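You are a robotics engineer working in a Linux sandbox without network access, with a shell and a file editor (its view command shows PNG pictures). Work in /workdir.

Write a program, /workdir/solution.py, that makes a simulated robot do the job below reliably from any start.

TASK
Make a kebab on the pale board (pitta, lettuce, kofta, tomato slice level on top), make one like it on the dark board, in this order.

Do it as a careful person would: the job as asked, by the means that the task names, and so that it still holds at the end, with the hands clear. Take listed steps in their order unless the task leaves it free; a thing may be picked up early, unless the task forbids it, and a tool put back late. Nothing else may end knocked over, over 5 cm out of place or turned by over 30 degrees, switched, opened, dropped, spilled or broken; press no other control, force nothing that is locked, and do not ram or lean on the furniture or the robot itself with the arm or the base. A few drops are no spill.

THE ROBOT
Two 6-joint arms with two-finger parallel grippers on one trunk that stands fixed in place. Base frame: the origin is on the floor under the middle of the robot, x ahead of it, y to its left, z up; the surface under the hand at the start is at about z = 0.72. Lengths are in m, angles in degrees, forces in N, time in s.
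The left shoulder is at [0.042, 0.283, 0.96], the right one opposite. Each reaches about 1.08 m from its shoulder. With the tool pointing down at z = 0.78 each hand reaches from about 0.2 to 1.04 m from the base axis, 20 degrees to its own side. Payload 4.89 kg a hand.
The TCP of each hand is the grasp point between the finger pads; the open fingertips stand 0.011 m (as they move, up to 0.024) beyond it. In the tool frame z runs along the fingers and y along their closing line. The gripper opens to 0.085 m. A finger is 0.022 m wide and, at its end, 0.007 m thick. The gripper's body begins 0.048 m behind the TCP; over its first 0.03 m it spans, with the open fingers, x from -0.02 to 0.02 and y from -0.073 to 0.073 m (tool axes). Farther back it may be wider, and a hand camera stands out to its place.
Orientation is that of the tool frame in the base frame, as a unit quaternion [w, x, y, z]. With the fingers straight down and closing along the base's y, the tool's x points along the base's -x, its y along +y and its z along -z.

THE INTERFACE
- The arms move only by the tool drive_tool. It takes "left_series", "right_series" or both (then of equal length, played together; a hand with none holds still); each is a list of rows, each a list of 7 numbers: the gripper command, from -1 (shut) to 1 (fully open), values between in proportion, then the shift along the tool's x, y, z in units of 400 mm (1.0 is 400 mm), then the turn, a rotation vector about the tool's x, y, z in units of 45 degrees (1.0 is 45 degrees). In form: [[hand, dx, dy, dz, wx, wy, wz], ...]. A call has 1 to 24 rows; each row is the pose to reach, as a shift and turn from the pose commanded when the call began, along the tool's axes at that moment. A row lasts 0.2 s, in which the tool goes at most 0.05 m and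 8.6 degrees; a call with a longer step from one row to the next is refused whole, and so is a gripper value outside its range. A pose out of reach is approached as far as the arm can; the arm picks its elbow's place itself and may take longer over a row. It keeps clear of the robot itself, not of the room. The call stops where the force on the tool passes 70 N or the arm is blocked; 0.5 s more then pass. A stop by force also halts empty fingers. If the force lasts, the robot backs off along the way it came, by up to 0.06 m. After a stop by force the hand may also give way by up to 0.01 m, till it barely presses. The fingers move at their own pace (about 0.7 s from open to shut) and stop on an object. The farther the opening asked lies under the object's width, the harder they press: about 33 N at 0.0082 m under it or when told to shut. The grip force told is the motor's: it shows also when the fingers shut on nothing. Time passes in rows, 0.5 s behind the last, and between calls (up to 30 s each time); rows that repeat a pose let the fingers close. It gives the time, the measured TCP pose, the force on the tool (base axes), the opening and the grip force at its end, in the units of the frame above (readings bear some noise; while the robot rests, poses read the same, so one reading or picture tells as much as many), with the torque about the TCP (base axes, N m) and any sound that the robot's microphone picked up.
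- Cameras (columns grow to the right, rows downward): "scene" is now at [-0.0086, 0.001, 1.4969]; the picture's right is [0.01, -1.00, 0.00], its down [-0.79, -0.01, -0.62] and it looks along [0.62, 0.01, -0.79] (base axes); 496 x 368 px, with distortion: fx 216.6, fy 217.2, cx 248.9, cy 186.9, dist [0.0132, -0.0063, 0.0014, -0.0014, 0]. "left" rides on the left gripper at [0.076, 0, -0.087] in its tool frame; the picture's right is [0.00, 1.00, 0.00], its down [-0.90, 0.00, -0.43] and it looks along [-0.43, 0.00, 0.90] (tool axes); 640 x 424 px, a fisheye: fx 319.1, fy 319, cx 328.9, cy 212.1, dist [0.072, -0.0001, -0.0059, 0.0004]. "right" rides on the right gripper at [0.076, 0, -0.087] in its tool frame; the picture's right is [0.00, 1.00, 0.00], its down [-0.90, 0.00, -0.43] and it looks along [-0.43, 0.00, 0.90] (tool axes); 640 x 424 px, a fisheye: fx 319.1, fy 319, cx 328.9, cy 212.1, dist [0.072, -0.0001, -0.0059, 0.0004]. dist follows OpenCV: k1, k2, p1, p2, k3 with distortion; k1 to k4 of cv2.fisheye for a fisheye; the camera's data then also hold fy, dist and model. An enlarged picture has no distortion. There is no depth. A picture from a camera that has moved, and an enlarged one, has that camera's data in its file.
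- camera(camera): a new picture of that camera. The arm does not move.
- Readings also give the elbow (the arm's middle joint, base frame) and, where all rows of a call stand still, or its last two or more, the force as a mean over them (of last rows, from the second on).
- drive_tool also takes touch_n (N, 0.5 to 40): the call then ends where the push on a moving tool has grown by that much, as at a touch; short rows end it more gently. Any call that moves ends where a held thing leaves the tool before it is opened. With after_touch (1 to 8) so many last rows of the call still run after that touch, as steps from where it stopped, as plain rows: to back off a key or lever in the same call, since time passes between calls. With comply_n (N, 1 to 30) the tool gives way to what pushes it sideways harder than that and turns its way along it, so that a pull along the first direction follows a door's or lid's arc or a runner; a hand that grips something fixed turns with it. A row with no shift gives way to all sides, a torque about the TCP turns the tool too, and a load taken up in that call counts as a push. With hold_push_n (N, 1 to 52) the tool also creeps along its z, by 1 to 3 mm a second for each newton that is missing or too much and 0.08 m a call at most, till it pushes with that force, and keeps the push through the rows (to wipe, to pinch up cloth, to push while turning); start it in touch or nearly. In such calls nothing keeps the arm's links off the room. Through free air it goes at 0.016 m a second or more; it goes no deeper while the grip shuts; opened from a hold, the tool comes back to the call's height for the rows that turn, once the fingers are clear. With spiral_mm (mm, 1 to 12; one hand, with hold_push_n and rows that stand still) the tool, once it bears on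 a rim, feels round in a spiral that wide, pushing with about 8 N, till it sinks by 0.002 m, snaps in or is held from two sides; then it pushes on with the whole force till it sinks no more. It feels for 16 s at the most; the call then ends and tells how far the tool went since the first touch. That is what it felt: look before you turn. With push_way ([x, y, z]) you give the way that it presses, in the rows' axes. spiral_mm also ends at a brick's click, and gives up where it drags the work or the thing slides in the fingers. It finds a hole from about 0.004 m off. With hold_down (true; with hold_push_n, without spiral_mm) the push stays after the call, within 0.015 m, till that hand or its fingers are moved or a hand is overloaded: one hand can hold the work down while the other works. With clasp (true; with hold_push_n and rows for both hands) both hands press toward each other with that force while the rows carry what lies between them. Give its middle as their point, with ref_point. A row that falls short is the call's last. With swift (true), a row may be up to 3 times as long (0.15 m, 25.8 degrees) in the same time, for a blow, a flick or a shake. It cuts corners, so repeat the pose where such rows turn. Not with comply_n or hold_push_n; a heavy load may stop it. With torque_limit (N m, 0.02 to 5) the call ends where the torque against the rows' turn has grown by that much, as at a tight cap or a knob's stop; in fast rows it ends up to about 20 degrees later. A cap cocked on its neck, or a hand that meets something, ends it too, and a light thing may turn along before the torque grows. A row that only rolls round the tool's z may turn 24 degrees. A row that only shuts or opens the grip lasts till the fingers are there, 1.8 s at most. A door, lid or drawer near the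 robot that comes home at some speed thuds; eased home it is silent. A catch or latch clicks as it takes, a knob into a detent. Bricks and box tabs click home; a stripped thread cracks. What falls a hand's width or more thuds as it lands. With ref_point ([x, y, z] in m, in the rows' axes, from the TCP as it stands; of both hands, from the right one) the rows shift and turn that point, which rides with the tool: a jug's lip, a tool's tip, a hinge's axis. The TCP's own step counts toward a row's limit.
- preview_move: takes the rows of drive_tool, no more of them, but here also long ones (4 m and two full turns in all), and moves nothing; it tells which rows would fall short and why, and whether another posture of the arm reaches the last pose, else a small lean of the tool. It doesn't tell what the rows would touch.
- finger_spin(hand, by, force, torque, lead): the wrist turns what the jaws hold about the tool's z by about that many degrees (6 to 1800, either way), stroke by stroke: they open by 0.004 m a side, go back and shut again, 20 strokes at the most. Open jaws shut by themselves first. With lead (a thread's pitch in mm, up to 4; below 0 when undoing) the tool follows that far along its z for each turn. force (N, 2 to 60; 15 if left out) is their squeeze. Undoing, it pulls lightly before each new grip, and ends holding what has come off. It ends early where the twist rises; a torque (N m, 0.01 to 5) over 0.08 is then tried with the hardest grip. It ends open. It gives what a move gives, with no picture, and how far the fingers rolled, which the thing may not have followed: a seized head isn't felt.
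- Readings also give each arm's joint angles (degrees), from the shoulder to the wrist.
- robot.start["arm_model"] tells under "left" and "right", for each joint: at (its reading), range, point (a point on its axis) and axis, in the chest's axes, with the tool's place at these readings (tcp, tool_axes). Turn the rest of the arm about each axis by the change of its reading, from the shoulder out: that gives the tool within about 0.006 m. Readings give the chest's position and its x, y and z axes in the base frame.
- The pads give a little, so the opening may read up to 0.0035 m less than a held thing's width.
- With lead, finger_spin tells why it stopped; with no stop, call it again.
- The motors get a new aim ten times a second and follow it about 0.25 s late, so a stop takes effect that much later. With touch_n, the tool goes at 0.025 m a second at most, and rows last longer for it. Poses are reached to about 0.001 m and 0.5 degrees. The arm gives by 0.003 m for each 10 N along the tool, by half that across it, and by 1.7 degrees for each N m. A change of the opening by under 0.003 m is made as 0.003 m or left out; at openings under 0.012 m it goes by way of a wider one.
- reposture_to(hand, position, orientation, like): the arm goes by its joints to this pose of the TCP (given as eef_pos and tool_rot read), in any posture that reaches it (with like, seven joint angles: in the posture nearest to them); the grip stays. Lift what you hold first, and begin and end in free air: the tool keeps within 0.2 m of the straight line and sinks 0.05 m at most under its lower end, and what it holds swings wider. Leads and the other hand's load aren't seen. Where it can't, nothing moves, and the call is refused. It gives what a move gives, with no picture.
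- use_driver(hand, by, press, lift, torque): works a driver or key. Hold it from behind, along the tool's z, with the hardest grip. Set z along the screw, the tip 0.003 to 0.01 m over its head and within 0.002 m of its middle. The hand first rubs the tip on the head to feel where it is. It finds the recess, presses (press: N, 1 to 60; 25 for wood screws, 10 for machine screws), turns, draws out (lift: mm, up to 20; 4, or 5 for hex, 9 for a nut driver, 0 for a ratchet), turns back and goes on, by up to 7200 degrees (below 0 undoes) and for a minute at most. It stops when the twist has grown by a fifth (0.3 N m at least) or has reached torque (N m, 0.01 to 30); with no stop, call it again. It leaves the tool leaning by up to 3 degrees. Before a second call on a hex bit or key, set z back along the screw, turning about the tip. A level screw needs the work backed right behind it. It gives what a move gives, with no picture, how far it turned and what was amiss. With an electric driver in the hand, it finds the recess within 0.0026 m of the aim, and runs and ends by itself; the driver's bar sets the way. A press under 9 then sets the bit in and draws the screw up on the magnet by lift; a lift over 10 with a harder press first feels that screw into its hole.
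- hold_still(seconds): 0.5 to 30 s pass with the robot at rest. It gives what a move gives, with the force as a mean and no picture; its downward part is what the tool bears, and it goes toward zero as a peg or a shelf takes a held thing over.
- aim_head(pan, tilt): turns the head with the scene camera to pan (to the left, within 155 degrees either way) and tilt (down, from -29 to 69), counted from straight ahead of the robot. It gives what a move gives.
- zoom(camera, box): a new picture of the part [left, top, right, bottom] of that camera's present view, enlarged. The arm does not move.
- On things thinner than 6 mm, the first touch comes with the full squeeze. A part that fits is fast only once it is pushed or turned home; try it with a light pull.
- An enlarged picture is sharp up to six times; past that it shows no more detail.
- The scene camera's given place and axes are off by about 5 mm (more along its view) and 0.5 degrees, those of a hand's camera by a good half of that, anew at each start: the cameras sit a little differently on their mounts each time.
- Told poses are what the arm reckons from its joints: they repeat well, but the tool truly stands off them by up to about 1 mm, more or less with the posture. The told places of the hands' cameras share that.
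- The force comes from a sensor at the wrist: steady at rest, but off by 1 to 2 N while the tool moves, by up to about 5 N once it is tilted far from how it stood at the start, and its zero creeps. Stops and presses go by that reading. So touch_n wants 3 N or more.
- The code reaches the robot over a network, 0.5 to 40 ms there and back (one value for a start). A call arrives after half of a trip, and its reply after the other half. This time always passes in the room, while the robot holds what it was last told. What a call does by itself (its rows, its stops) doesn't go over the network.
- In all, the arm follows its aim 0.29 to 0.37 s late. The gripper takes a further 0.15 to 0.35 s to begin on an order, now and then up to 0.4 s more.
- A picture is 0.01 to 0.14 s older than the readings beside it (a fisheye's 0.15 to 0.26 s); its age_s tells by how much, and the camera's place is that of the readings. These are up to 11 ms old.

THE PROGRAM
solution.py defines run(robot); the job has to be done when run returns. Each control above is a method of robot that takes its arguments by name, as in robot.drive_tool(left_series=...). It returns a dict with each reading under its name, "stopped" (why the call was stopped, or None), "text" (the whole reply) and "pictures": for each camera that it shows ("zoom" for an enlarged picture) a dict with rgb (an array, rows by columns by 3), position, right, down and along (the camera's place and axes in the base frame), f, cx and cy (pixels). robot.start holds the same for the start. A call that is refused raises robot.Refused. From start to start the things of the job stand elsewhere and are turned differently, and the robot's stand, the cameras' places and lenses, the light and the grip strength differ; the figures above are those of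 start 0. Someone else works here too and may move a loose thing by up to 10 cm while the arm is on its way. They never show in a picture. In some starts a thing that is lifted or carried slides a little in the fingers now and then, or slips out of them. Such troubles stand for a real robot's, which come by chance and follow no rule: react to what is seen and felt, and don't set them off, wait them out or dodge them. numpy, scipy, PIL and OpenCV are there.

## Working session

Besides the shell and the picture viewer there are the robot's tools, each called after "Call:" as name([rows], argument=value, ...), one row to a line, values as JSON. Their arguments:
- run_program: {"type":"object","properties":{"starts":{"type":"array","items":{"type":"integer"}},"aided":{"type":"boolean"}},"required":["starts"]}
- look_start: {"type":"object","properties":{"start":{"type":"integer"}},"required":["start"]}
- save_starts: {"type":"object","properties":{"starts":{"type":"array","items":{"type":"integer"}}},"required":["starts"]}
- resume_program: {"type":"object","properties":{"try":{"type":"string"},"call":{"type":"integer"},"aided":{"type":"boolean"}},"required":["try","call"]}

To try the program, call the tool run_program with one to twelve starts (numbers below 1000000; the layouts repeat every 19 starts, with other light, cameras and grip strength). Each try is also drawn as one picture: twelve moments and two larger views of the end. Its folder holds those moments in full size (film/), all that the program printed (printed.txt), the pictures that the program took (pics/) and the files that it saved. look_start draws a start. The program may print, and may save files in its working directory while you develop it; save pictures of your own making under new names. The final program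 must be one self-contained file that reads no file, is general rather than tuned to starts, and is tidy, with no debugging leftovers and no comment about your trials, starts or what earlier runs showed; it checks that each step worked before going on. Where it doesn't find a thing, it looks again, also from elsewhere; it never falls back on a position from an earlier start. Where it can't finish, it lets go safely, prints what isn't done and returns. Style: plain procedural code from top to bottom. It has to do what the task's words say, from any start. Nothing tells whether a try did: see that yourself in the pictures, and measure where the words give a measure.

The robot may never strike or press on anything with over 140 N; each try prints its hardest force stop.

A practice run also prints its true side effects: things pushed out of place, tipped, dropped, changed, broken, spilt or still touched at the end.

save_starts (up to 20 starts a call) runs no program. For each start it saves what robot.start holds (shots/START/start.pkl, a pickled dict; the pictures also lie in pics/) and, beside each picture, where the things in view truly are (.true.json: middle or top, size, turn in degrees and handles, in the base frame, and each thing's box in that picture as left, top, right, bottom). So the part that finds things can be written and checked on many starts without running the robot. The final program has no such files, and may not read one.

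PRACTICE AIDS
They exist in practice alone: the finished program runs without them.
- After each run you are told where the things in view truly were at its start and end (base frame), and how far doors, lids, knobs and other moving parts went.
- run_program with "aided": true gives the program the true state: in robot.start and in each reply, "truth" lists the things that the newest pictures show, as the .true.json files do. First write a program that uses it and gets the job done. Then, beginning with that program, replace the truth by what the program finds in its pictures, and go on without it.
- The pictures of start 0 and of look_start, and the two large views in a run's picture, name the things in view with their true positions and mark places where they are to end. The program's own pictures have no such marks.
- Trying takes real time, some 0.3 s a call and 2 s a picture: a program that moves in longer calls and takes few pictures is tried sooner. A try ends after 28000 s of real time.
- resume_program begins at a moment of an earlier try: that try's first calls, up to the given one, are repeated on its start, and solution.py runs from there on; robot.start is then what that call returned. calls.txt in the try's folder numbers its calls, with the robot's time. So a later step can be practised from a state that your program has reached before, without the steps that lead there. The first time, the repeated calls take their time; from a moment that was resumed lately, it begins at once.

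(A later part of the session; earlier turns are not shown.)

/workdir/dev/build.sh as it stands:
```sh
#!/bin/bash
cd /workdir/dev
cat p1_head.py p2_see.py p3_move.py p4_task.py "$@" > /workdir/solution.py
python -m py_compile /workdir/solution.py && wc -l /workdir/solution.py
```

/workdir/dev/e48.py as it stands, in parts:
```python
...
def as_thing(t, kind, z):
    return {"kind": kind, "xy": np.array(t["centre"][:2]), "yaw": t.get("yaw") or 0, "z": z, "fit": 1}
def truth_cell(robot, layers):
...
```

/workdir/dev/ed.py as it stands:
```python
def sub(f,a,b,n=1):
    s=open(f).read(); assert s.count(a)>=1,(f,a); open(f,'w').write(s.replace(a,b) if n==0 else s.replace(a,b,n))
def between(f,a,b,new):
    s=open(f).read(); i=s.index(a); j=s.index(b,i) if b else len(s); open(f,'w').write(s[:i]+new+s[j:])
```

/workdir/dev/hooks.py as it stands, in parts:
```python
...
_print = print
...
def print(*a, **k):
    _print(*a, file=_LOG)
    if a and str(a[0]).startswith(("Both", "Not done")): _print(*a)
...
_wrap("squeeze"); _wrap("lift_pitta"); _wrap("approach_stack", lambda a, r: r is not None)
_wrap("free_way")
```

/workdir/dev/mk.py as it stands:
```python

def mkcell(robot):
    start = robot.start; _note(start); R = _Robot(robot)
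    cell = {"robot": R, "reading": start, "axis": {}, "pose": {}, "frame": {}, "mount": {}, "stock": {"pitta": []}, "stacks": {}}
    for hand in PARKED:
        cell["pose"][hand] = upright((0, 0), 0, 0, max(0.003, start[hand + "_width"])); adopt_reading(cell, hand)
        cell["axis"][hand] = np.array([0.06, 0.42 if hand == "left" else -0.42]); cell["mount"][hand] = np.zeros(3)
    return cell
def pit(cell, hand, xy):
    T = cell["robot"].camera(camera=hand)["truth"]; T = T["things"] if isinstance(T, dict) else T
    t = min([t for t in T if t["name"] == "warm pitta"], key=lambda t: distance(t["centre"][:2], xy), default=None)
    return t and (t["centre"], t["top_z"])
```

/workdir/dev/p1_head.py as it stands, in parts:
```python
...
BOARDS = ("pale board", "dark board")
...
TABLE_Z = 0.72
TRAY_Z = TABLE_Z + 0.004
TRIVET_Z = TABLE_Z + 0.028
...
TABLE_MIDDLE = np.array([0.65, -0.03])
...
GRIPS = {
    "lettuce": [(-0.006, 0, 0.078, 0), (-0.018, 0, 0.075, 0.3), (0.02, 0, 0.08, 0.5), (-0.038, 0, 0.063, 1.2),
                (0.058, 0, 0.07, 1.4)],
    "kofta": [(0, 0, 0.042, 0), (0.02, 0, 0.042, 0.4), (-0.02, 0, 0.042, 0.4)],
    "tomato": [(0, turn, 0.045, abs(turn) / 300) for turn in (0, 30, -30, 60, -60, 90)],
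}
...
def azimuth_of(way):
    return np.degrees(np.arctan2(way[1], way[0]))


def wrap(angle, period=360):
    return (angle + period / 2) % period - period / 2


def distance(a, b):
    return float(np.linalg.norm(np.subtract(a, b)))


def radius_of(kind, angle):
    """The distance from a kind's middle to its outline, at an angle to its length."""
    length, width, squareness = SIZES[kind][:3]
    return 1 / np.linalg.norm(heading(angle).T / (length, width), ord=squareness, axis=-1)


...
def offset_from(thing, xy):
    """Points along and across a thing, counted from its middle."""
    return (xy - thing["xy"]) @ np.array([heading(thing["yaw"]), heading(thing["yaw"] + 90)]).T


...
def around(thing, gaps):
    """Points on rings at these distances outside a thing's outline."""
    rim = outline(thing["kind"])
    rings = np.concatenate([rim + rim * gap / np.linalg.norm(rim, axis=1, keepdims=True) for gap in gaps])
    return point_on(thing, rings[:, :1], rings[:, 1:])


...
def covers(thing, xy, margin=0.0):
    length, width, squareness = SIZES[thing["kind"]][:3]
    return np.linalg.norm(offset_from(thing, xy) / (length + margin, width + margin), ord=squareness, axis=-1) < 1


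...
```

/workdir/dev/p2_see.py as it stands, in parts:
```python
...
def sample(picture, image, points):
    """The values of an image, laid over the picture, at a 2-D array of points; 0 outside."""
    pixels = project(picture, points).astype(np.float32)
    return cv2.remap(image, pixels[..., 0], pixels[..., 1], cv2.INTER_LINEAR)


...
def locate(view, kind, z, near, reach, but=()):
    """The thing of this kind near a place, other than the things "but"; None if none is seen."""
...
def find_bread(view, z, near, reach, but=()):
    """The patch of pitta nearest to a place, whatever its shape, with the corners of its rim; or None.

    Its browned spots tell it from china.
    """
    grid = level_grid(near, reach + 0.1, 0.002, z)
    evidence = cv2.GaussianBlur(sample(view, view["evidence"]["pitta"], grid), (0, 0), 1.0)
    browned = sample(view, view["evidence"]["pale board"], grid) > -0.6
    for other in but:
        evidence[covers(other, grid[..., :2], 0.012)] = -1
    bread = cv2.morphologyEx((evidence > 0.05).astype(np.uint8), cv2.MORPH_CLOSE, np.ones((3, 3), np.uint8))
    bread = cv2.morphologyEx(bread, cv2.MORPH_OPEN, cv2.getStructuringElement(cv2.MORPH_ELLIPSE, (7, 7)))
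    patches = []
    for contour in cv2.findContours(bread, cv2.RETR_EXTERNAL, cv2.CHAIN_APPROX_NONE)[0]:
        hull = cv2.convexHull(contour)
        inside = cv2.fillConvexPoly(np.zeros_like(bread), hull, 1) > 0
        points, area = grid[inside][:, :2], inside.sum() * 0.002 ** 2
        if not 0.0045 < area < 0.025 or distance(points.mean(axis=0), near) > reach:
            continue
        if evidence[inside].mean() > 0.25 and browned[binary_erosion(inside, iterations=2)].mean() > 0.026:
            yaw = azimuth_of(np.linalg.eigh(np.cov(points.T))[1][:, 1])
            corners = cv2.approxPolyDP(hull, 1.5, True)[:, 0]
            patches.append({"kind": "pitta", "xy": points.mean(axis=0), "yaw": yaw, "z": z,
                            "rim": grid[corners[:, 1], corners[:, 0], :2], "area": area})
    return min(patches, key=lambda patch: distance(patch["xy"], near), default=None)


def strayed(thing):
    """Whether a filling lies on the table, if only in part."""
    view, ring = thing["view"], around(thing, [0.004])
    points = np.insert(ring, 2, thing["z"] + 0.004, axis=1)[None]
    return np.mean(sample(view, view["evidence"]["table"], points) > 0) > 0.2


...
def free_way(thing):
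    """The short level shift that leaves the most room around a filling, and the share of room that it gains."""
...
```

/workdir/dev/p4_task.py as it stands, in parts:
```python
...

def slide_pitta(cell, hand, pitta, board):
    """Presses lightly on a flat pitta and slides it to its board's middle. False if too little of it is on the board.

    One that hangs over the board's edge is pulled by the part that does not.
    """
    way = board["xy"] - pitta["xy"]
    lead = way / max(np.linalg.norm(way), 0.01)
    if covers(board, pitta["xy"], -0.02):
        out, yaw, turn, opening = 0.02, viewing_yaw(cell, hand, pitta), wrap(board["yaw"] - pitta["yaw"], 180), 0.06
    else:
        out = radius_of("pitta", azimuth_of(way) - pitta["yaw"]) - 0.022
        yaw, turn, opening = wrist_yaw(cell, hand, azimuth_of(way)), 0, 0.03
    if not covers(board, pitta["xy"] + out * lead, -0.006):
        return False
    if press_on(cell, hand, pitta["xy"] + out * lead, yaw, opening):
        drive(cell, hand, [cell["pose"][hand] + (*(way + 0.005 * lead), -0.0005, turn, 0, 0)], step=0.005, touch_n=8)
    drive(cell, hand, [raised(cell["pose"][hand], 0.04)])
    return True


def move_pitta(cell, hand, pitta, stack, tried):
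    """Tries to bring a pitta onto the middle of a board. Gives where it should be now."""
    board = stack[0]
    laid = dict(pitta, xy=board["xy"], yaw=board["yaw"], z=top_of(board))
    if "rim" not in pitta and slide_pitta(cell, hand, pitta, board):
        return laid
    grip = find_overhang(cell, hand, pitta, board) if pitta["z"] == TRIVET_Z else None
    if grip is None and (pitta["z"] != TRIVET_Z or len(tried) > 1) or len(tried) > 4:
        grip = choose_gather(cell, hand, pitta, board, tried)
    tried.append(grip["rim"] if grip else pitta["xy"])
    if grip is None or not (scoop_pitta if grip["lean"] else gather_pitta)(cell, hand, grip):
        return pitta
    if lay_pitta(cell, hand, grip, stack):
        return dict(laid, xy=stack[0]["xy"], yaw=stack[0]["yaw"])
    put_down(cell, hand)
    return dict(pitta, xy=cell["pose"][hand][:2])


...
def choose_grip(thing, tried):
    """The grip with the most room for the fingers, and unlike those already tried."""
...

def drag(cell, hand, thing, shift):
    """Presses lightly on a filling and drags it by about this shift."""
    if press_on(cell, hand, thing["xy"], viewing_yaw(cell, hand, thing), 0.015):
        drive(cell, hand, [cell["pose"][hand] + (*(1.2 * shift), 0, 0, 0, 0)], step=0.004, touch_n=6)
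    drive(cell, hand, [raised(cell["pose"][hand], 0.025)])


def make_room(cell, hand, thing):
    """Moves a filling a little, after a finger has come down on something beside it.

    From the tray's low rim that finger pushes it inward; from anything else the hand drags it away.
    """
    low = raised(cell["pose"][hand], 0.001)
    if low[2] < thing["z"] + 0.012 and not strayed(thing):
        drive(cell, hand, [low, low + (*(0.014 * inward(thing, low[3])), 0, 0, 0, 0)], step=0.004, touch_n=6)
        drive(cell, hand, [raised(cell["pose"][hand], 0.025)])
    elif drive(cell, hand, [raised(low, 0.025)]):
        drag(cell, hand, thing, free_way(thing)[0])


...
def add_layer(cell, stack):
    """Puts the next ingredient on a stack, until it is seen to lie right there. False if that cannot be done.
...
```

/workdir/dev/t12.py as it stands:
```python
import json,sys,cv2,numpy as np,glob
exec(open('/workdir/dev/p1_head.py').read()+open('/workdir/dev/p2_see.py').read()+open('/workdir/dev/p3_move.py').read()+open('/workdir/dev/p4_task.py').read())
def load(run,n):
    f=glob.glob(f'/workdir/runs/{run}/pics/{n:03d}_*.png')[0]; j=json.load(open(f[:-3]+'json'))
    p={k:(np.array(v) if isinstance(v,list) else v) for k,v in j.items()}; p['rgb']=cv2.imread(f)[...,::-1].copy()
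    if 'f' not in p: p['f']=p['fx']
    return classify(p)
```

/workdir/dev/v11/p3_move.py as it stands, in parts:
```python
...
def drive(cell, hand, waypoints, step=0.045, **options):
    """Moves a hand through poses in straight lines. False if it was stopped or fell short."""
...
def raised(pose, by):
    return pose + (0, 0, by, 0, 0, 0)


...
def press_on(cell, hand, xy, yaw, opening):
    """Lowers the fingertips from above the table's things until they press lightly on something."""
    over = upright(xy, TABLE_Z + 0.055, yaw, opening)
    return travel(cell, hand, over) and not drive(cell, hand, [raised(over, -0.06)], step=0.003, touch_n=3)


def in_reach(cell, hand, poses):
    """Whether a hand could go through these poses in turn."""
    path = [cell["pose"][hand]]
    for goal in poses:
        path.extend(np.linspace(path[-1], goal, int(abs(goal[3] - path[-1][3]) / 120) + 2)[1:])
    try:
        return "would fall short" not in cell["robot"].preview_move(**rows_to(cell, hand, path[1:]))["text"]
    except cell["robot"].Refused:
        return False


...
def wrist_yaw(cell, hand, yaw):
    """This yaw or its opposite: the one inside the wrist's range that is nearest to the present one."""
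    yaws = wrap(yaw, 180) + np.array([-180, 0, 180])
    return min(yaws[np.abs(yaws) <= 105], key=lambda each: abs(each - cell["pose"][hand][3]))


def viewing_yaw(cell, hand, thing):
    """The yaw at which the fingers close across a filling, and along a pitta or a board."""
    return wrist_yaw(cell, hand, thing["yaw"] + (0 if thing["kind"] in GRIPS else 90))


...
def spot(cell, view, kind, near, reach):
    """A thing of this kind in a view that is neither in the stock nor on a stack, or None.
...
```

```bash
cd /workdir/dev; cat > t13.py <<'E'
exec(open('/workdir/dev/t12.py').read())
np.set_printoptions(precision=3,suppress=True)
def cellof(stacks={}): return {"stock":{}, "stacks":stacks}
for run,n,kind,near in (('104_start140',132,'kofta',(0.59,0.19)),('104_start140',152,'kofta',(0.59,0.19)),('104_start140',117,'kofta',(0.56,-0.29)),('111_start140',316,'lettuce',(0.63,-0.21)),('111_start140',343,'lettuce',(0.62,-0.18)),('111_start140',399,'lettuce',(0.64,-0.17)),('111_start140',303,'lettuce',(0.81,-0.3))):
    v=load(run,n); t=locate(v,kind,TRAY_Z,np.array(near),0.05); t['view']=v
    print(run,n,t['xy'],t['yaw'],strayed(t),free_way(t), choose_grip(t,[])['cost'])
for run,ns in (('104_start147',(64,72,74,76,79)),('104_start141',(67,74,77))):
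    v=load(run,5); b=locate(v,'pale board',TABLE_Z,TABLE_MIDDLE,0.6); print(b)
    for n in ns:
        v=load(run,n); t=spot(cellof({'pale board':[b]}),v,'pitta',b['xy'],0.2)
        if t is None: print(n,None); continue
        way=b['xy']-t['xy']; lead=way/np.linalg.norm(way); out=radius_of('pitta',azimuth_of(way)-t['yaw'])-0.022
        print(n,t['xy'],t['yaw'],t['z'],t.get('fit'),t.get('area'),offset_from(b,t['xy']),offset_from(b,t['xy']+out*lead))
E
python t13.py; cat > t14.py <<'E'
exec(open('/workdir/dev/t12.py').read())
import pickle
from multiprocessing import Pool
def f(d):
    out=[]
    for fn in sorted(glob.glob(d+'/pics/*_right.json'))+sorted(glob.glob(d+'/pics/*_left.json')):
        j=json.load(open(fn))
        if not 0.915<j['position'][2]<0.926: continue
        n=int(fn.split('/')[-1][:3]); v=load(d.split('/')[-1],n)
        fwd=np.array([j['right'][1],-j['right'][0]])*-1
        near=np.array(j['position'][:2])-0.106*fwd
        for kind in GRIPS:
            t=locate(v,kind,TRAY_Z,near,0.02)
            if t and t['fit']>0.5:
                t['view']=v; ring=around(t,[0.004]); p=np.insert(ring,2,t['z']+0.004,axis=1)[None]
                out.append((kind,round(float(np.mean(sample(v,v['evidence']['table'],p)>0)),2),d[-3:],n))
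    return out
with Pool(4) as p: R=sum(p.map(f,sorted(glob.glob('/workdir/runs/103_*')+glob.glob('/workdir/runs/104_*'))),[])
for kind in GRIPS:
    r=sorted([x for x in R if x[0]==kind],key=lambda x:-x[1]); print(kind,len(r),r[:16])
E
nproc; time python t14.py
```

```text
104_start140 132 [0.593 0.193] 62.0 True (array([0.03, 0.  ]), np.float64(0.19679017210730285)) -0.02141582187488662
104_start140 152 [0.585 0.193] 59.0 True (array([0.026, 0.015]), np.float64(0.07450322776749922)) -0.16
104_start140 117 [ 0.562 -0.296] 89.0 False (array([-0.03,  0.  ]), np.float64(0.05100639438386444)) -0.047089444814531284
111_start140 316 [ 0.632 -0.213] 24.0 False (array([0.039, 0.022]), np.float64(0.2118409707914481)) 1.111209435560479
111_start140 343 [ 0.621 -0.17 ] 1.0 True (array([0.039, 0.022]), np.float64(0.30729967002324615)) 0.9935366025080727
111_start140 399 [ 0.636 -0.171] -1.0 True (array([0.039, 0.022]), np.float64(0.2630709147506581)) 0.9586085075012704
111_start140 303 [ 0.804 -0.3  ] 89.0 False (array([-0.026, -0.015]), np.float64(0.17202602300478695)) 0.8490640076792947
{'kind': 'pale board', 'xy': array([0.581, 0.166]), 'yaw': np.float64(76.0), 'z': 0.72, 'fit': 0.6771835684776306}
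64 [0.627 0.284] 90.0 0.72 0.4990186393260956 None [ 0.126 -0.016] [ 0.07  -0.009]
72 [0.631 0.298] 84.0 0.72 0.451657772064209 None [ 0.14  -0.017] [ 0.081 -0.01 ]
74 [0.585 0.163] 165.7598316724754 0.74 None 0.005379999999999999 [-0.002 -0.005] [0.019 0.048]
76 [0.622 0.278] 101.36382202821991 0.74 None 0.009448 [ 0.118 -0.013] [ 0.068 -0.007]
79 [0.628 0.285] 88.0 0.72 0.5047792196273804 None [ 0.127 -0.017] [ 0.07  -0.009]
{'kind': 'pale board', 'xy': array([0.56 , 0.092]), 'yaw': np.float64(84.0), 'z': 0.72, 'fit': 0.697071373462677}
67 [0.557 0.217] 95.0 0.748 0.5189048051834106 None [0.124 0.016] [0.062 0.008]
74 [0.561 0.213] 100.0 0.72 0.5834118127822876 None [0.12  0.012] [0.06  0.006]
77 [0.565 0.204] 98.0 0.72 0.5488943457603455 None [0.112 0.007] [0.051 0.003]
2
lettuce 27 [('lettuce', 0.0, '126', 190), ('lettuce', 0.0, '127', 71), ('lettuce', 0.0, '127', 80), ('lettuce', 0.0, '127', 193), ('lettuce', 0.0, '128', 72), ('lettuce', 0.0, '128', 218), ('lettuce', 0.0, '129', 190), ('lettuce', 0.0, '131', 182), ('lettuce', 0.0, '131', 191), ('lettuce', 0.0, '133', 194), ('lettuce', 0.0, '134', 78), ('lettuce', 0.0, '134', 87), ('lettuce', 0.0, '134', 202), ('lettuce', 0.0, '135', 79), ('lettuce', 0.0, '135', 191), ('lettuce', 0.0, '135', 200)]
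kofta 6 [('kofta', 0.0, '132', 89), ('kofta', 0.0, '136', 86), ('kofta', 0.0, '136', 205), ('kofta', 0.0, '138', 213), ('kofta', 0.0, '142', 98), ('kofta', 0.0, '142', 222)]
tomato 6 [('tomato', 0.0, '128', 123), ('tomato', 0.0, '135', 235), ('tomato', 0.0, '137', 112), ('tomato', 0.0, '138', 110), ('tomato', 0.0, '138', 232), ('tomato', 0.0, '143', 228)]
real	0m30.979s
user	0m58.193s
sys	0m1.070s
```

```bash
cd /workdir/dev; cat > ed13.py <<'E'
from ed import sub, between
sub('p2_see.py','points) > 0) > 0.2','points) > 0) > 0.1')
sub('p3_move.py','def in_reach(','''def drag(cell, hand, xy, yaw, opening, shift, turn=0):
    """Presses lightly on what lies at a place, takes it along by a shift and a turn, and lifts off."""
    if press_on(cell, hand, xy, yaw, opening):
        drive(cell, hand, [cell["pose"][hand] + (*shift, -0.0005, turn, 0, 0)], step=0.005, touch_n=8)
    drive(cell, hand, [raised(cell["pose"][hand], 0.04)])


def in_reach(''')
between('p4_task.py','def slide_pitta(','def move_pitta(','''def slide_pitta(cell, hand, pitta, board):
    """Slides a pitta to its board's middle; by its nearest edge, if it hangs off the board. False if it cannot."""
    way = board["xy"] - pitta["xy"]
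    lead = way / max(np.linalg.norm(way), 0.01)
    rim = pitta["rim"] if "rim" in pitta else around(pitta, [0])
    edge = rim[np.argmax(rim @ lead)] - 0.024 * lead
    if "rim" not in pitta and covers(board, pitta["xy"], -0.02):
        drag(cell, hand, pitta["xy"] + 0.02 * lead, viewing_yaw(cell, hand, pitta), 0.06, way + 0.005 * lead,
             wrap(board["yaw"] - pitta["yaw"], 180))
    elif not covers(board, pitta["xy"], -0.03) and covers(board, edge, -0.006):
        drag(cell, hand, edge, wrist_yaw(cell, hand, azimuth_of(way)), 0.03, way)
    else:
        return False
    return True


''')
sub('p4_task.py','if "rim" not in pitta and slide_pitta(','if slide_pitta(')
between('p4_task.py','def drag(','def make_room(','')
sub('p4_task.py','drag(cell, hand, thing, free_way(thing)[0])','drag(cell, hand, thing["xy"], low[3], 0.015, 1.2 * free_way(thing)[0])')
sub('p4_task.py','drag(cell, hand, thing, shift)','drag(cell, hand, thing["xy"], viewing_yaw(cell, hand, thing), 0.015, 1.2 * shift)')
E
python ed13.py; cat > t15.py <<'E'
src=open('/workdir/dev/t12.py').read().replace("open('/workdir/dev/p2_see.py').read()","open('/workdir/dev/p2_see.py').read().replace('            yaw = azimuth_of(np.linalg','            P.append((points.mean(axis=0),area,evidence[inside].mean(),browned[binary_erosion(inside, iterations=2)].mean(),float(np.mean(evidence[inside]>0.5))))\\n            yaw = azimuth_of(np.linalg')")
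exec(src)
from multiprocessing import Pool
P=[]
def f(d):
    run=d.split('/')[-1]; out=[]
    v=load(run,5); B=[locate(v,k,TABLE_Z,TABLE_MIDDLE,0.6) for k in BOARDS]
    fs=sorted(glob.glob(d+'/pics/*_left.json')+glob.glob(d+'/pics/*_zoom.json'))
    for fn in fs[:6] if run[-3:] not in ('141','147') else fs[:22]:
        n=int(fn.split('/')[-1][:3])
        if n==0: continue
        v=load(run,n); P.clear(); find_bread(v,TABLE_Z+0.02,TABLE_MIDDLE,0.6)
        for p in P: out.append((run[-3:],n,round(min(distance(p[0],b['xy']) for b in B),3),*[round(float(x),4) for x in p[1:]]))
    return out
with Pool(2) as p: R=sum(p.map(f,sorted(glob.glob('/workdir/runs/103_*')+glob.glob('/workdir/runs/104_*'))),[])
print(len(R))
for r in sorted(R,key=lambda r:r[4])[:40]: print(r)
E
time python t15.py
```

```text
multiprocessing.pool.RemoteTraceback: 
"""
Traceback (most recent call last):
  File "/workdir/dev/t15.py", line 7, in f
    v=load(run,5); B=[locate(v,k,TABLE_Z,TABLE_MIDDLE,0.6) for k in BOARDS]
  File "<string>", line 4, in load
IndexError: list index out of range
"""

The above exception was the direct cause of the following exception:

Traceback (most recent call last):
  File "/workdir/dev/t15.py", line 15, in <module>
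    with Pool(2) as p: R=sum(p.map(f,sorted(glob.glob('/workdir/runs/103_*')+glob.glob('/workdir/runs/104_*'))),[])
                             ~~~~~^^^^^^^^^^^^^^^^^^^^^^^^^^^^^^^^^^^^^^^^^^^^^^^^^^^^^^^^^^^^^^^^^^^^^^^^^^^^^
IndexError: list index out of range

real	0m16.644s
user	0m25.691s
sys	0m2.513s
```

```bash
cd /workdir/dev; sed -i "s/v=load(run,5); B=/v=load(run,int(sorted(glob.glob(d+'\/pics\/*_zoom.json'))[0].split('\/')[-1][:3])); B=/" t15.py; time python t15.py
```

```text
254
('145', 28, 0.066, 0.011, 0.2519, 0.282, 0.52)
('148', 27, 0.017, 0.0056, 0.2839, 0.3636, 0.5332)
('141', 71, 0.22, 0.0085, 0.2891, 0.0545, 0.5057)
('141', 154, 0.107, 0.0045, 0.3128, 0.2801, 0.5306)
('147', 28, 0.074, 0.0139, 0.3194, 0.2767, 0.5402)
('130', 28, 0.03, 0.0065, 0.3226, 0.2865, 0.5532)
('141', 158, 0.106, 0.0045, 0.3278, 0.2585, 0.5406)
('127', 27, 0.032, 0.0133, 0.349, 0.2566, 0.5936)
('141', 156, 0.107, 0.0054, 0.3637, 0.2535, 0.5733)
('134', 5, 0.004, 0.0064, 0.375, 0.3288, 0.5721)
('140', 27, 0.009, 0.0056, 0.3834, 0.2827, 0.5811)
('144', 5, 0.004, 0.007, 0.3898, 0.3114, 0.5903)
('145', 7, 0.006, 0.0072, 0.4016, 0.3173, 0.5911)
('147', 134, 0.045, 0.0079, 0.4017, 0.0987, 0.5101)
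('145', 10, 0.306, 0.0126, 0.4074, 0.0991, 0.6294)
('143', 7, 0.322, 0.0158, 0.417, 0.0699, 0.6374)
('127', 6, 0.014, 0.0068, 0.4528, 0.2712, 0.6146)
('141', 144, 0.011, 0.0049, 0.4717, 0.2426, 0.6175)
('141', 137, 0.008, 0.0061, 0.4724, 0.2519, 0.6102)
('148', 7, 0.317, 0.0159, 0.4779, 0.0988, 0.665)
('147', 124, 0.148, 0.0048, 0.4782, 0.206, 0.5806)
('126', 7, 0.008, 0.0058, 0.4797, 0.1918, 0.6416)
('147', 64, 0.343, 0.0045, 0.4859, 0.0663, 0.656)
('147', 122, 0.14, 0.0058, 0.4894, 0.2308, 0.6218)
('141', 182, 0.019, 0.0106, 0.4927, 0.2486, 0.6261)
('132', 5, 0.004, 0.0048, 0.4988, 0.243, 0.635)
('141', 140, 0.006, 0.0073, 0.4993, 0.2637, 0.6492)
('130', 7, 0.021, 0.0056, 0.5089, 0.2177, 0.6432)
('147', 74, 0.005, 0.0055, 0.5095, 0.2104, 0.6565)
('140', 5, 0.002, 0.0052, 0.5109, 0.2316, 0.6549)
('132', 7, 0.305, 0.012, 0.5209, 0.083, 0.6916)
('135', 5, 0.005, 0.0054, 0.5327, 0.1808, 0.681)
('142', 5, 0.004, 0.0054, 0.5357, 0.1967, 0.6799)
('148', 7, 0.011, 0.0048, 0.5404, 0.2033, 0.6614)
('135', 35, 0.027, 0.0057, 0.5413, 0.1166, 0.6821)
('136', 5, 0.004, 0.0052, 0.545, 0.1886, 0.689)
('129', 7, 0.319, 0.0161, 0.5603, 0.0727, 0.709)
('135', 72, 0.249, 0.0166, 0.5783, 0.0811, 0.7162)
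('144', 10, 0.521, 0.0075, 0.5816, 0.0785, 0.7222)
('132', 28, 0.285, 0.005, 0.5834, 0.0506, 0.7048)
real	0m19.032s
user	0m29.387s
sys	0m3.013s
```

```bash
cd /workdir/dev; sed -i 's/^for r in sorted.*/for r in sorted(R,key=lambda r:-r[5])[20:60]: print(r)/' t15.py; python t15.py
```

```text
254
('130', 7, 0.021, 0.0056, 0.5089, 0.2177, 0.6432)
('147', 74, 0.005, 0.0055, 0.5095, 0.2104, 0.6565)
('147', 124, 0.148, 0.0048, 0.4782, 0.206, 0.5806)
('148', 7, 0.011, 0.0048, 0.5404, 0.2033, 0.6614)
('142', 5, 0.004, 0.0054, 0.5357, 0.1967, 0.6799)
('126', 7, 0.008, 0.0058, 0.4797, 0.1918, 0.6416)
('136', 5, 0.004, 0.0052, 0.545, 0.1886, 0.689)
('141', 93, 0.129, 0.0118, 0.5905, 0.1878, 0.7)
('141', 93, 0.244, 0.0172, 0.6019, 0.1853, 0.729)
('141', 9, 0.24, 0.0168, 0.5875, 0.1816, 0.7048)
('147', 109, 0.143, 0.007, 0.5969, 0.1816, 0.6951)
('135', 5, 0.005, 0.0054, 0.5327, 0.1808, 0.681)
('140', 9, 0.278, 0.0164, 0.6044, 0.1803, 0.7373)
('141', 28, 0.242, 0.016, 0.6225, 0.1777, 0.7403)
('137', 65, 0.015, 0.0151, 0.6297, 0.1767, 0.742)
('141', 32, 0.242, 0.0161, 0.6284, 0.1712, 0.7474)
('142', 10, 0.378, 0.0167, 0.5882, 0.1711, 0.7256)
('141', 158, 0.251, 0.0161, 0.6345, 0.1668, 0.7507)
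('132', 9, 0.229, 0.0155, 0.6356, 0.1655, 0.761)
('141', 154, 0.251, 0.016, 0.6187, 0.1654, 0.7423)
('129', 63, 0.005, 0.0152, 0.6454, 0.1646, 0.7573)
('139', 62, 0.006, 0.0154, 0.6485, 0.1645, 0.7527)
('130', 65, 0.029, 0.0124, 0.6169, 0.164, 0.7306)
('129', 9, 0.237, 0.017, 0.5914, 0.1635, 0.7395)
('128', 10, 0.267, 0.0172, 0.6609, 0.1616, 0.7653)
('141', 77, 0.246, 0.0172, 0.6438, 0.1596, 0.759)
('145', 65, 0.024, 0.012, 0.6316, 0.1593, 0.7428)
('143', 10, 0.324, 0.0166, 0.606, 0.1589, 0.7425)
('139', 9, 0.224, 0.0167, 0.6642, 0.1566, 0.7642)
('143', 10, 0.22, 0.016, 0.6475, 0.1565, 0.756)
('141', 67, 0.122, 0.0138, 0.646, 0.1563, 0.7436)
('141', 140, 0.25, 0.0162, 0.663, 0.1561, 0.7666)
('141', 67, 0.253, 0.0093, 0.6065, 0.155, 0.727)
('149', 64, 0.014, 0.0158, 0.6687, 0.1543, 0.764)
('142', 64, 0.289, 0.0111, 0.624, 0.1538, 0.7331)
('141', 30, 0.241, 0.0161, 0.653, 0.1525, 0.7643)
('147', 95, 0.131, 0.0095, 0.6393, 0.1515, 0.7344)
('148', 63, 0.025, 0.0125, 0.6692, 0.1515, 0.7699)
('147', 76, 0.118, 0.0095, 0.6725, 0.1506, 0.7609)
('141', 156, 0.251, 0.0161, 0.6576, 0.1484, 0.7705)
```

```bash
cd /workdir/dev; python - <<'E'
from ed import sub
sub('p2_see.py','''    Its browned spots tell it from china.
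''','''    Its browned spots tell it from china, which has none, and from the flour on a pale board, which shows far more.
''')
sub('p2_see.py','''        if evidence[inside].mean() > 0.25 and browned[binary_erosion(inside, iterations=2)].mean() > 0.026:
''','''        dough, spots = evidence[inside].mean(), browned[binary_erosion(inside, iterations=2)].mean()
        if dough > 0.25 and 0.026 < spots < dough / 3:
''')
E
cat drop.py drop2.py; cat sm.py
```

```text
# ================= practice only: lets go of each filling once on its way =================
_approach = approach_stack
_dropped = set()
def approach_stack(cell, hand, thing, stack):
    key = (thing["kind"], stack[0]["kind"])
    if key not in _dropped:
        _dropped.add(key)
        start = cell["pose"][hand]; top = stack[-1]
        rng = np.random.default_rng(int(abs(start[0] * 1e7)) % 100000)
        yaw = wrist_yaw(cell, hand, top["yaw"])
        aside = heading(yaw + 90) * (0.08 if thing["kind"] == "tomato" else 0.125)
        aside *= 1 if aside @ (start[:2] - top["xy"]) > 0 else -1
        up = raised(start, CARRY_Z - start[2])
        goal = upright(top["xy"] + aside + 0.03 * heading(yaw), CARRY_Z, yaw, start[5])
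        over = upright(top["xy"], CARRY_Z, yaw, start[5])
        f = rng.uniform(0, 1.3)
        if key == ("kofta", "pale board"):
            dark = cell["stacks"]["dark board"][0]["xy"]
            f = np.clip((dark - up[:2]) @ (goal - up)[:2] / distance(goal[:2], up[:2]) ** 2 + rng.normal(0, 0.12), 0, 1)
        wide = min(start[5] + 0.025, FULL_OPENING)
        if f <= 1:
            mid = up + f * (goal - up); end = up + min(f + 0.25, 1) * (goal - up); way = [up, mid, opened(end, wide)]
        else:
            way = [up, goal, goal + (f - 1) / 0.3 * (over - goal)]; way.append(opened(way[-1], wide))
        print("DROP", key, round(f, 2), way[-2][:2])
        drive(cell, hand, way); set_opening(cell, hand, wide); set_opening(cell, hand, start[5])
    return _approach(cell, hand, thing, stack)

# ================= practice only: lets go of each pitta once on its way =================
_drape = drape_pitta
_dropped2 = set()
def drape_pitta(cell, hand, grip, stack):
    key = stack[0]["kind"]
    if key not in _dropped2:
        _dropped2.add(key)
        start = cell["pose"][hand]
        rng = np.random.default_rng(int(abs(start[0] * 1e7)) % 100000)
        g = dict(grip, opening=start[5]); plan = plan_drape(cell, hand, stack[0], g)
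        goal = upright(stack[0]["xy"], HANG_Z, drape_path(stack[0], g, *plan)[0][3], start[5])
        f = rng.uniform(0, 1)
        way = [start + f * (goal - start), opened(start + min(f + 0.25, 1) * (goal - start), 0.02)]
        print("=== DROP pitta", round(f, 2), way[-2][:2])
        drive(cell, hand, way, step=0.035); set_opening(cell, hand, 0.02); set_opening(cell, hand, 0.0052)
    return _drape(cell, hand, grip, stack)
import re,glob,sys,os
for d in sorted(glob.glob('/workdir/runs/'+sys.argv[1]),key=lambda d:(d.split('_start')[0],int(d.split('start')[-1]))):
    L=open(d+'/log.txt').read().split('\n'); out=[]; cur=''; gf=w=None; n=0; prev=''
    for l in L:
        m=re.match(r'\s+#(\d+) t=([\d.]+) ([lr]) rows.* w ([\d.]+) gf ([\d.]+)',l)
        if m:
            n=m[1]; w,gf=m[4],m[5]
            if 'held thing left' in l: cur+=f' LOST#{n}'
            elif 'STOP' in l and 'force on the tool changed' not in l: cur+=f' STOP#{n}'
            if 'SOUND' in l: cur+=f' SOUND#{n}'
        elif l.startswith(' squeeze:'): cur+=f" {gf}N" if 'True' in l else f' nogrip#{n}'
        elif l.startswith((' scoop_pitta: False',' gather_pitta: False',' pick_filling: None')): cur+=f' miss#{n}'
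        elif l.startswith(' gather_pitta: True'): cur+='(gather)'
        elif l.startswith(' inspect: HEAP'): cur+=f' heap#{n}'
        elif l.startswith(' inspect: None'): cur+=f' gone#{n}'
        elif l.startswith(' search:'): cur+=' search'+('0' if l.endswith('search: None') else '')
        elif l.startswith(' find_overhang: None'): cur+=' noover'
        elif l.startswith(' follow_stack: False'): cur+=f' nostack#{n}'
        elif l.startswith(' slid:') and 'None' not in l: cur+=' slid'
        elif l.startswith(' bread_on_fingers'): cur+=f' CLING#{n}' if 'True' in l else f' unsure#{n}'
        elif l.startswith(' hold_down: False'): cur+=' nopin'
        elif l.startswith(' strand_seen: True'): cur+=f' strand#{n}'
        elif l.startswith('=== '): cur+=' <'+l[12:]+'>'
        elif l.startswith(' free_way'): cur+=' drag'
        elif l.startswith(' slide_pitta'): cur+=' slide'
        elif l.startswith(' lift_pitta: False'): cur+=f' liftfail#{n}'
        elif l.startswith(' approach_stack: False'): cur+=f' carryfail#{n}'
        elif l.startswith(' add_layer'): out.append(cur.strip()); cur=''
        elif l.startswith(('Not done','Traceback')): cur+=' '+l[:60]
        elif l.startswith('real'): cur+=' t='+l.split()[-1]
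    print(d[14:],' | '.join(out+[cur.strip()]))
```

```bash
cd /workdir/dev; cat > e49.py <<'E'
def run(robot):
    global ATTEMPTS
    ATTEMPTS = 4
    cell, T = truth_cell(robot, (0, 0)); st = cell["stacks"][BOARDS[0]]
    P = sorted([t for t in T if t["name"] == "warm pitta"], key=lambda t: distance(t["centre"][:2], st[0]["xy"]))
    cell["stock"]["pitta"] = [dict(as_thing(t, "pitta", TRIVET_Z), yaw=st[0]["yaw"]) for t in P]
    _print(add_layer(cell, st))
E
sed -i 's/^_wrap("free_way")/_wrap("free_way"); _wrap("drag")/' hooks.py; ./build.sh hooks.py mk.py e48.py e49.py
```

```text
1297 /workdir/solution.py
```

Call:
resume_program(try="104_start147", call=51, aided=true)

```text
start 147: the program ran to its end; ended at 124 s after 19 calls; force stops 0; side effects: none; picture: runs/113_start147/film.png
truly, at the start (base frame, m): warm pitta middle [0.64, 0.43, 0.751]; warm pitta middle [0.827, 0.376, 0.751]; cos lettuce leaf middle [0.717, -0.347, 0.732], turned -105.0 degrees; cos lettuce leaf middle [0.812, -0.373, 0.732], turned -105.0 degrees; lamb kofta middle [0.568, -0.311, 0.734]; lamb kofta middle [0.636, -0.332, 0.733]; tomato slice middle [0.792, 0.169, 0.729]; tomato slice middle [0.811, 0.096, 0.729]; pale board middle [0.584, 0.162, 0.729], turned 75.0 degrees; dark board middle [0.525, -0.071, 0.729], turned 11.0 degrees; white fillings tray middle [0.694, -0.343, 0.726], turned -105.0 degrees; slatted trivet middle [0.64, 0.429, 0.734], turned -92.0 degrees; white tomato dish middle [0.801, 0.133, 0.724], turned -76.0 degrees; slatted trivet middle [0.827, 0.377, 0.734], turned -93.0 degrees
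truly, at the end (base frame, m): warm pitta middle [0.592, 0.19, 0.742]; warm pitta middle [0.827, 0.376, 0.751]; cos lettuce leaf middle [0.717, -0.347, 0.732], turned -105.0 degrees; cos lettuce leaf middle [0.812, -0.373, 0.732], turned -105.0 degrees; lamb kofta middle [0.568, -0.311, 0.734]; lamb kofta middle [0.636, -0.332, 0.733]; tomato slice middle [0.792, 0.169, 0.729]; tomato slice middle [0.811, 0.096, 0.729]; pale board middle [0.584, 0.162, 0.729], turned 75.0 degrees; dark board middle [0.525, -0.071, 0.729], turned 11.0 degrees; white tomato dish middle [0.801, 0.133, 0.724], turned -76.0 degrees; slatted trivet middle [0.64, 0.429, 0.734], turned -92.0 degrees; slatted trivet middle [0.827, 0.377, 0.734], turned -93.0 degrees; white fillings tray middle [0.694, -0.343, 0.726], turned -105.0 degrees
True
```

Call:
resume_program(try="104_start141", call=54, aided=true)

```text
start 141: the program ran to its end; ended at 194 s after 67 calls; force stops 0; side effects: none; picture: runs/114_start141/film.png
truly, at the start (base frame, m): warm pitta middle [0.474, 0.328, 0.751]; warm pitta middle [0.748, 0.235, 0.751]; cos lettuce leaf middle [0.556, -0.409, 0.732], turned -85.0 degrees; cos lettuce leaf middle [0.654, -0.4, 0.732], turned -85.0 degrees; lamb kofta middle [0.403, -0.424, 0.734]; lamb kofta middle [0.475, -0.421, 0.733]; tomato slice middle [0.767, 0.066, 0.729]; tomato slice middle [0.732, -0.001, 0.729]; pale board middle [0.568, 0.085, 0.729], turned -95.0 degrees; dark board middle [0.452, -0.161, 0.729], turned 98.0 degrees; slatted trivet middle [0.748, 0.236, 0.734], turned -73.0 degrees; white fillings tray middle [0.533, -0.412, 0.726], turned -85.0 degrees; slatted trivet middle [0.473, 0.327, 0.734], turned -114.0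 degrees; white tomato dish middle [0.749, 0.033, 0.724], turned -117.0 degrees
truly, at the end (base frame, m): warm pitta middle [0.57, 0.11, 0.741]; warm pitta middle [0.748, 0.235, 0.751]; cos lettuce leaf middle [0.556, -0.409, 0.732], turned -85.0 degrees; cos lettuce leaf middle [0.654, -0.4, 0.732], turned -85.0 degrees; lamb kofta middle [0.403, -0.424, 0.734]; lamb kofta middle [0.475, -0.421, 0.733]; tomato slice middle [0.767, 0.066, 0.729]; tomato slice middle [0.732, -0.001, 0.729]; pale board middle [0.569, 0.085, 0.729], turned -95.0 degrees; dark board middle [0.452, -0.161, 0.729], turned 98.0 degrees; slatted trivet middle [0.748, 0.236, 0.734], turned -73.0 degrees; white tomato dish middle [0.749, 0.033, 0.724], turned -117.0 degrees; white fillings tray middle [0.533, -0.412, 0.726], turned -85.0 degrees; slatted trivet middle [0.473, 0.326, 0.734], turned -114.0 degrees
False
```

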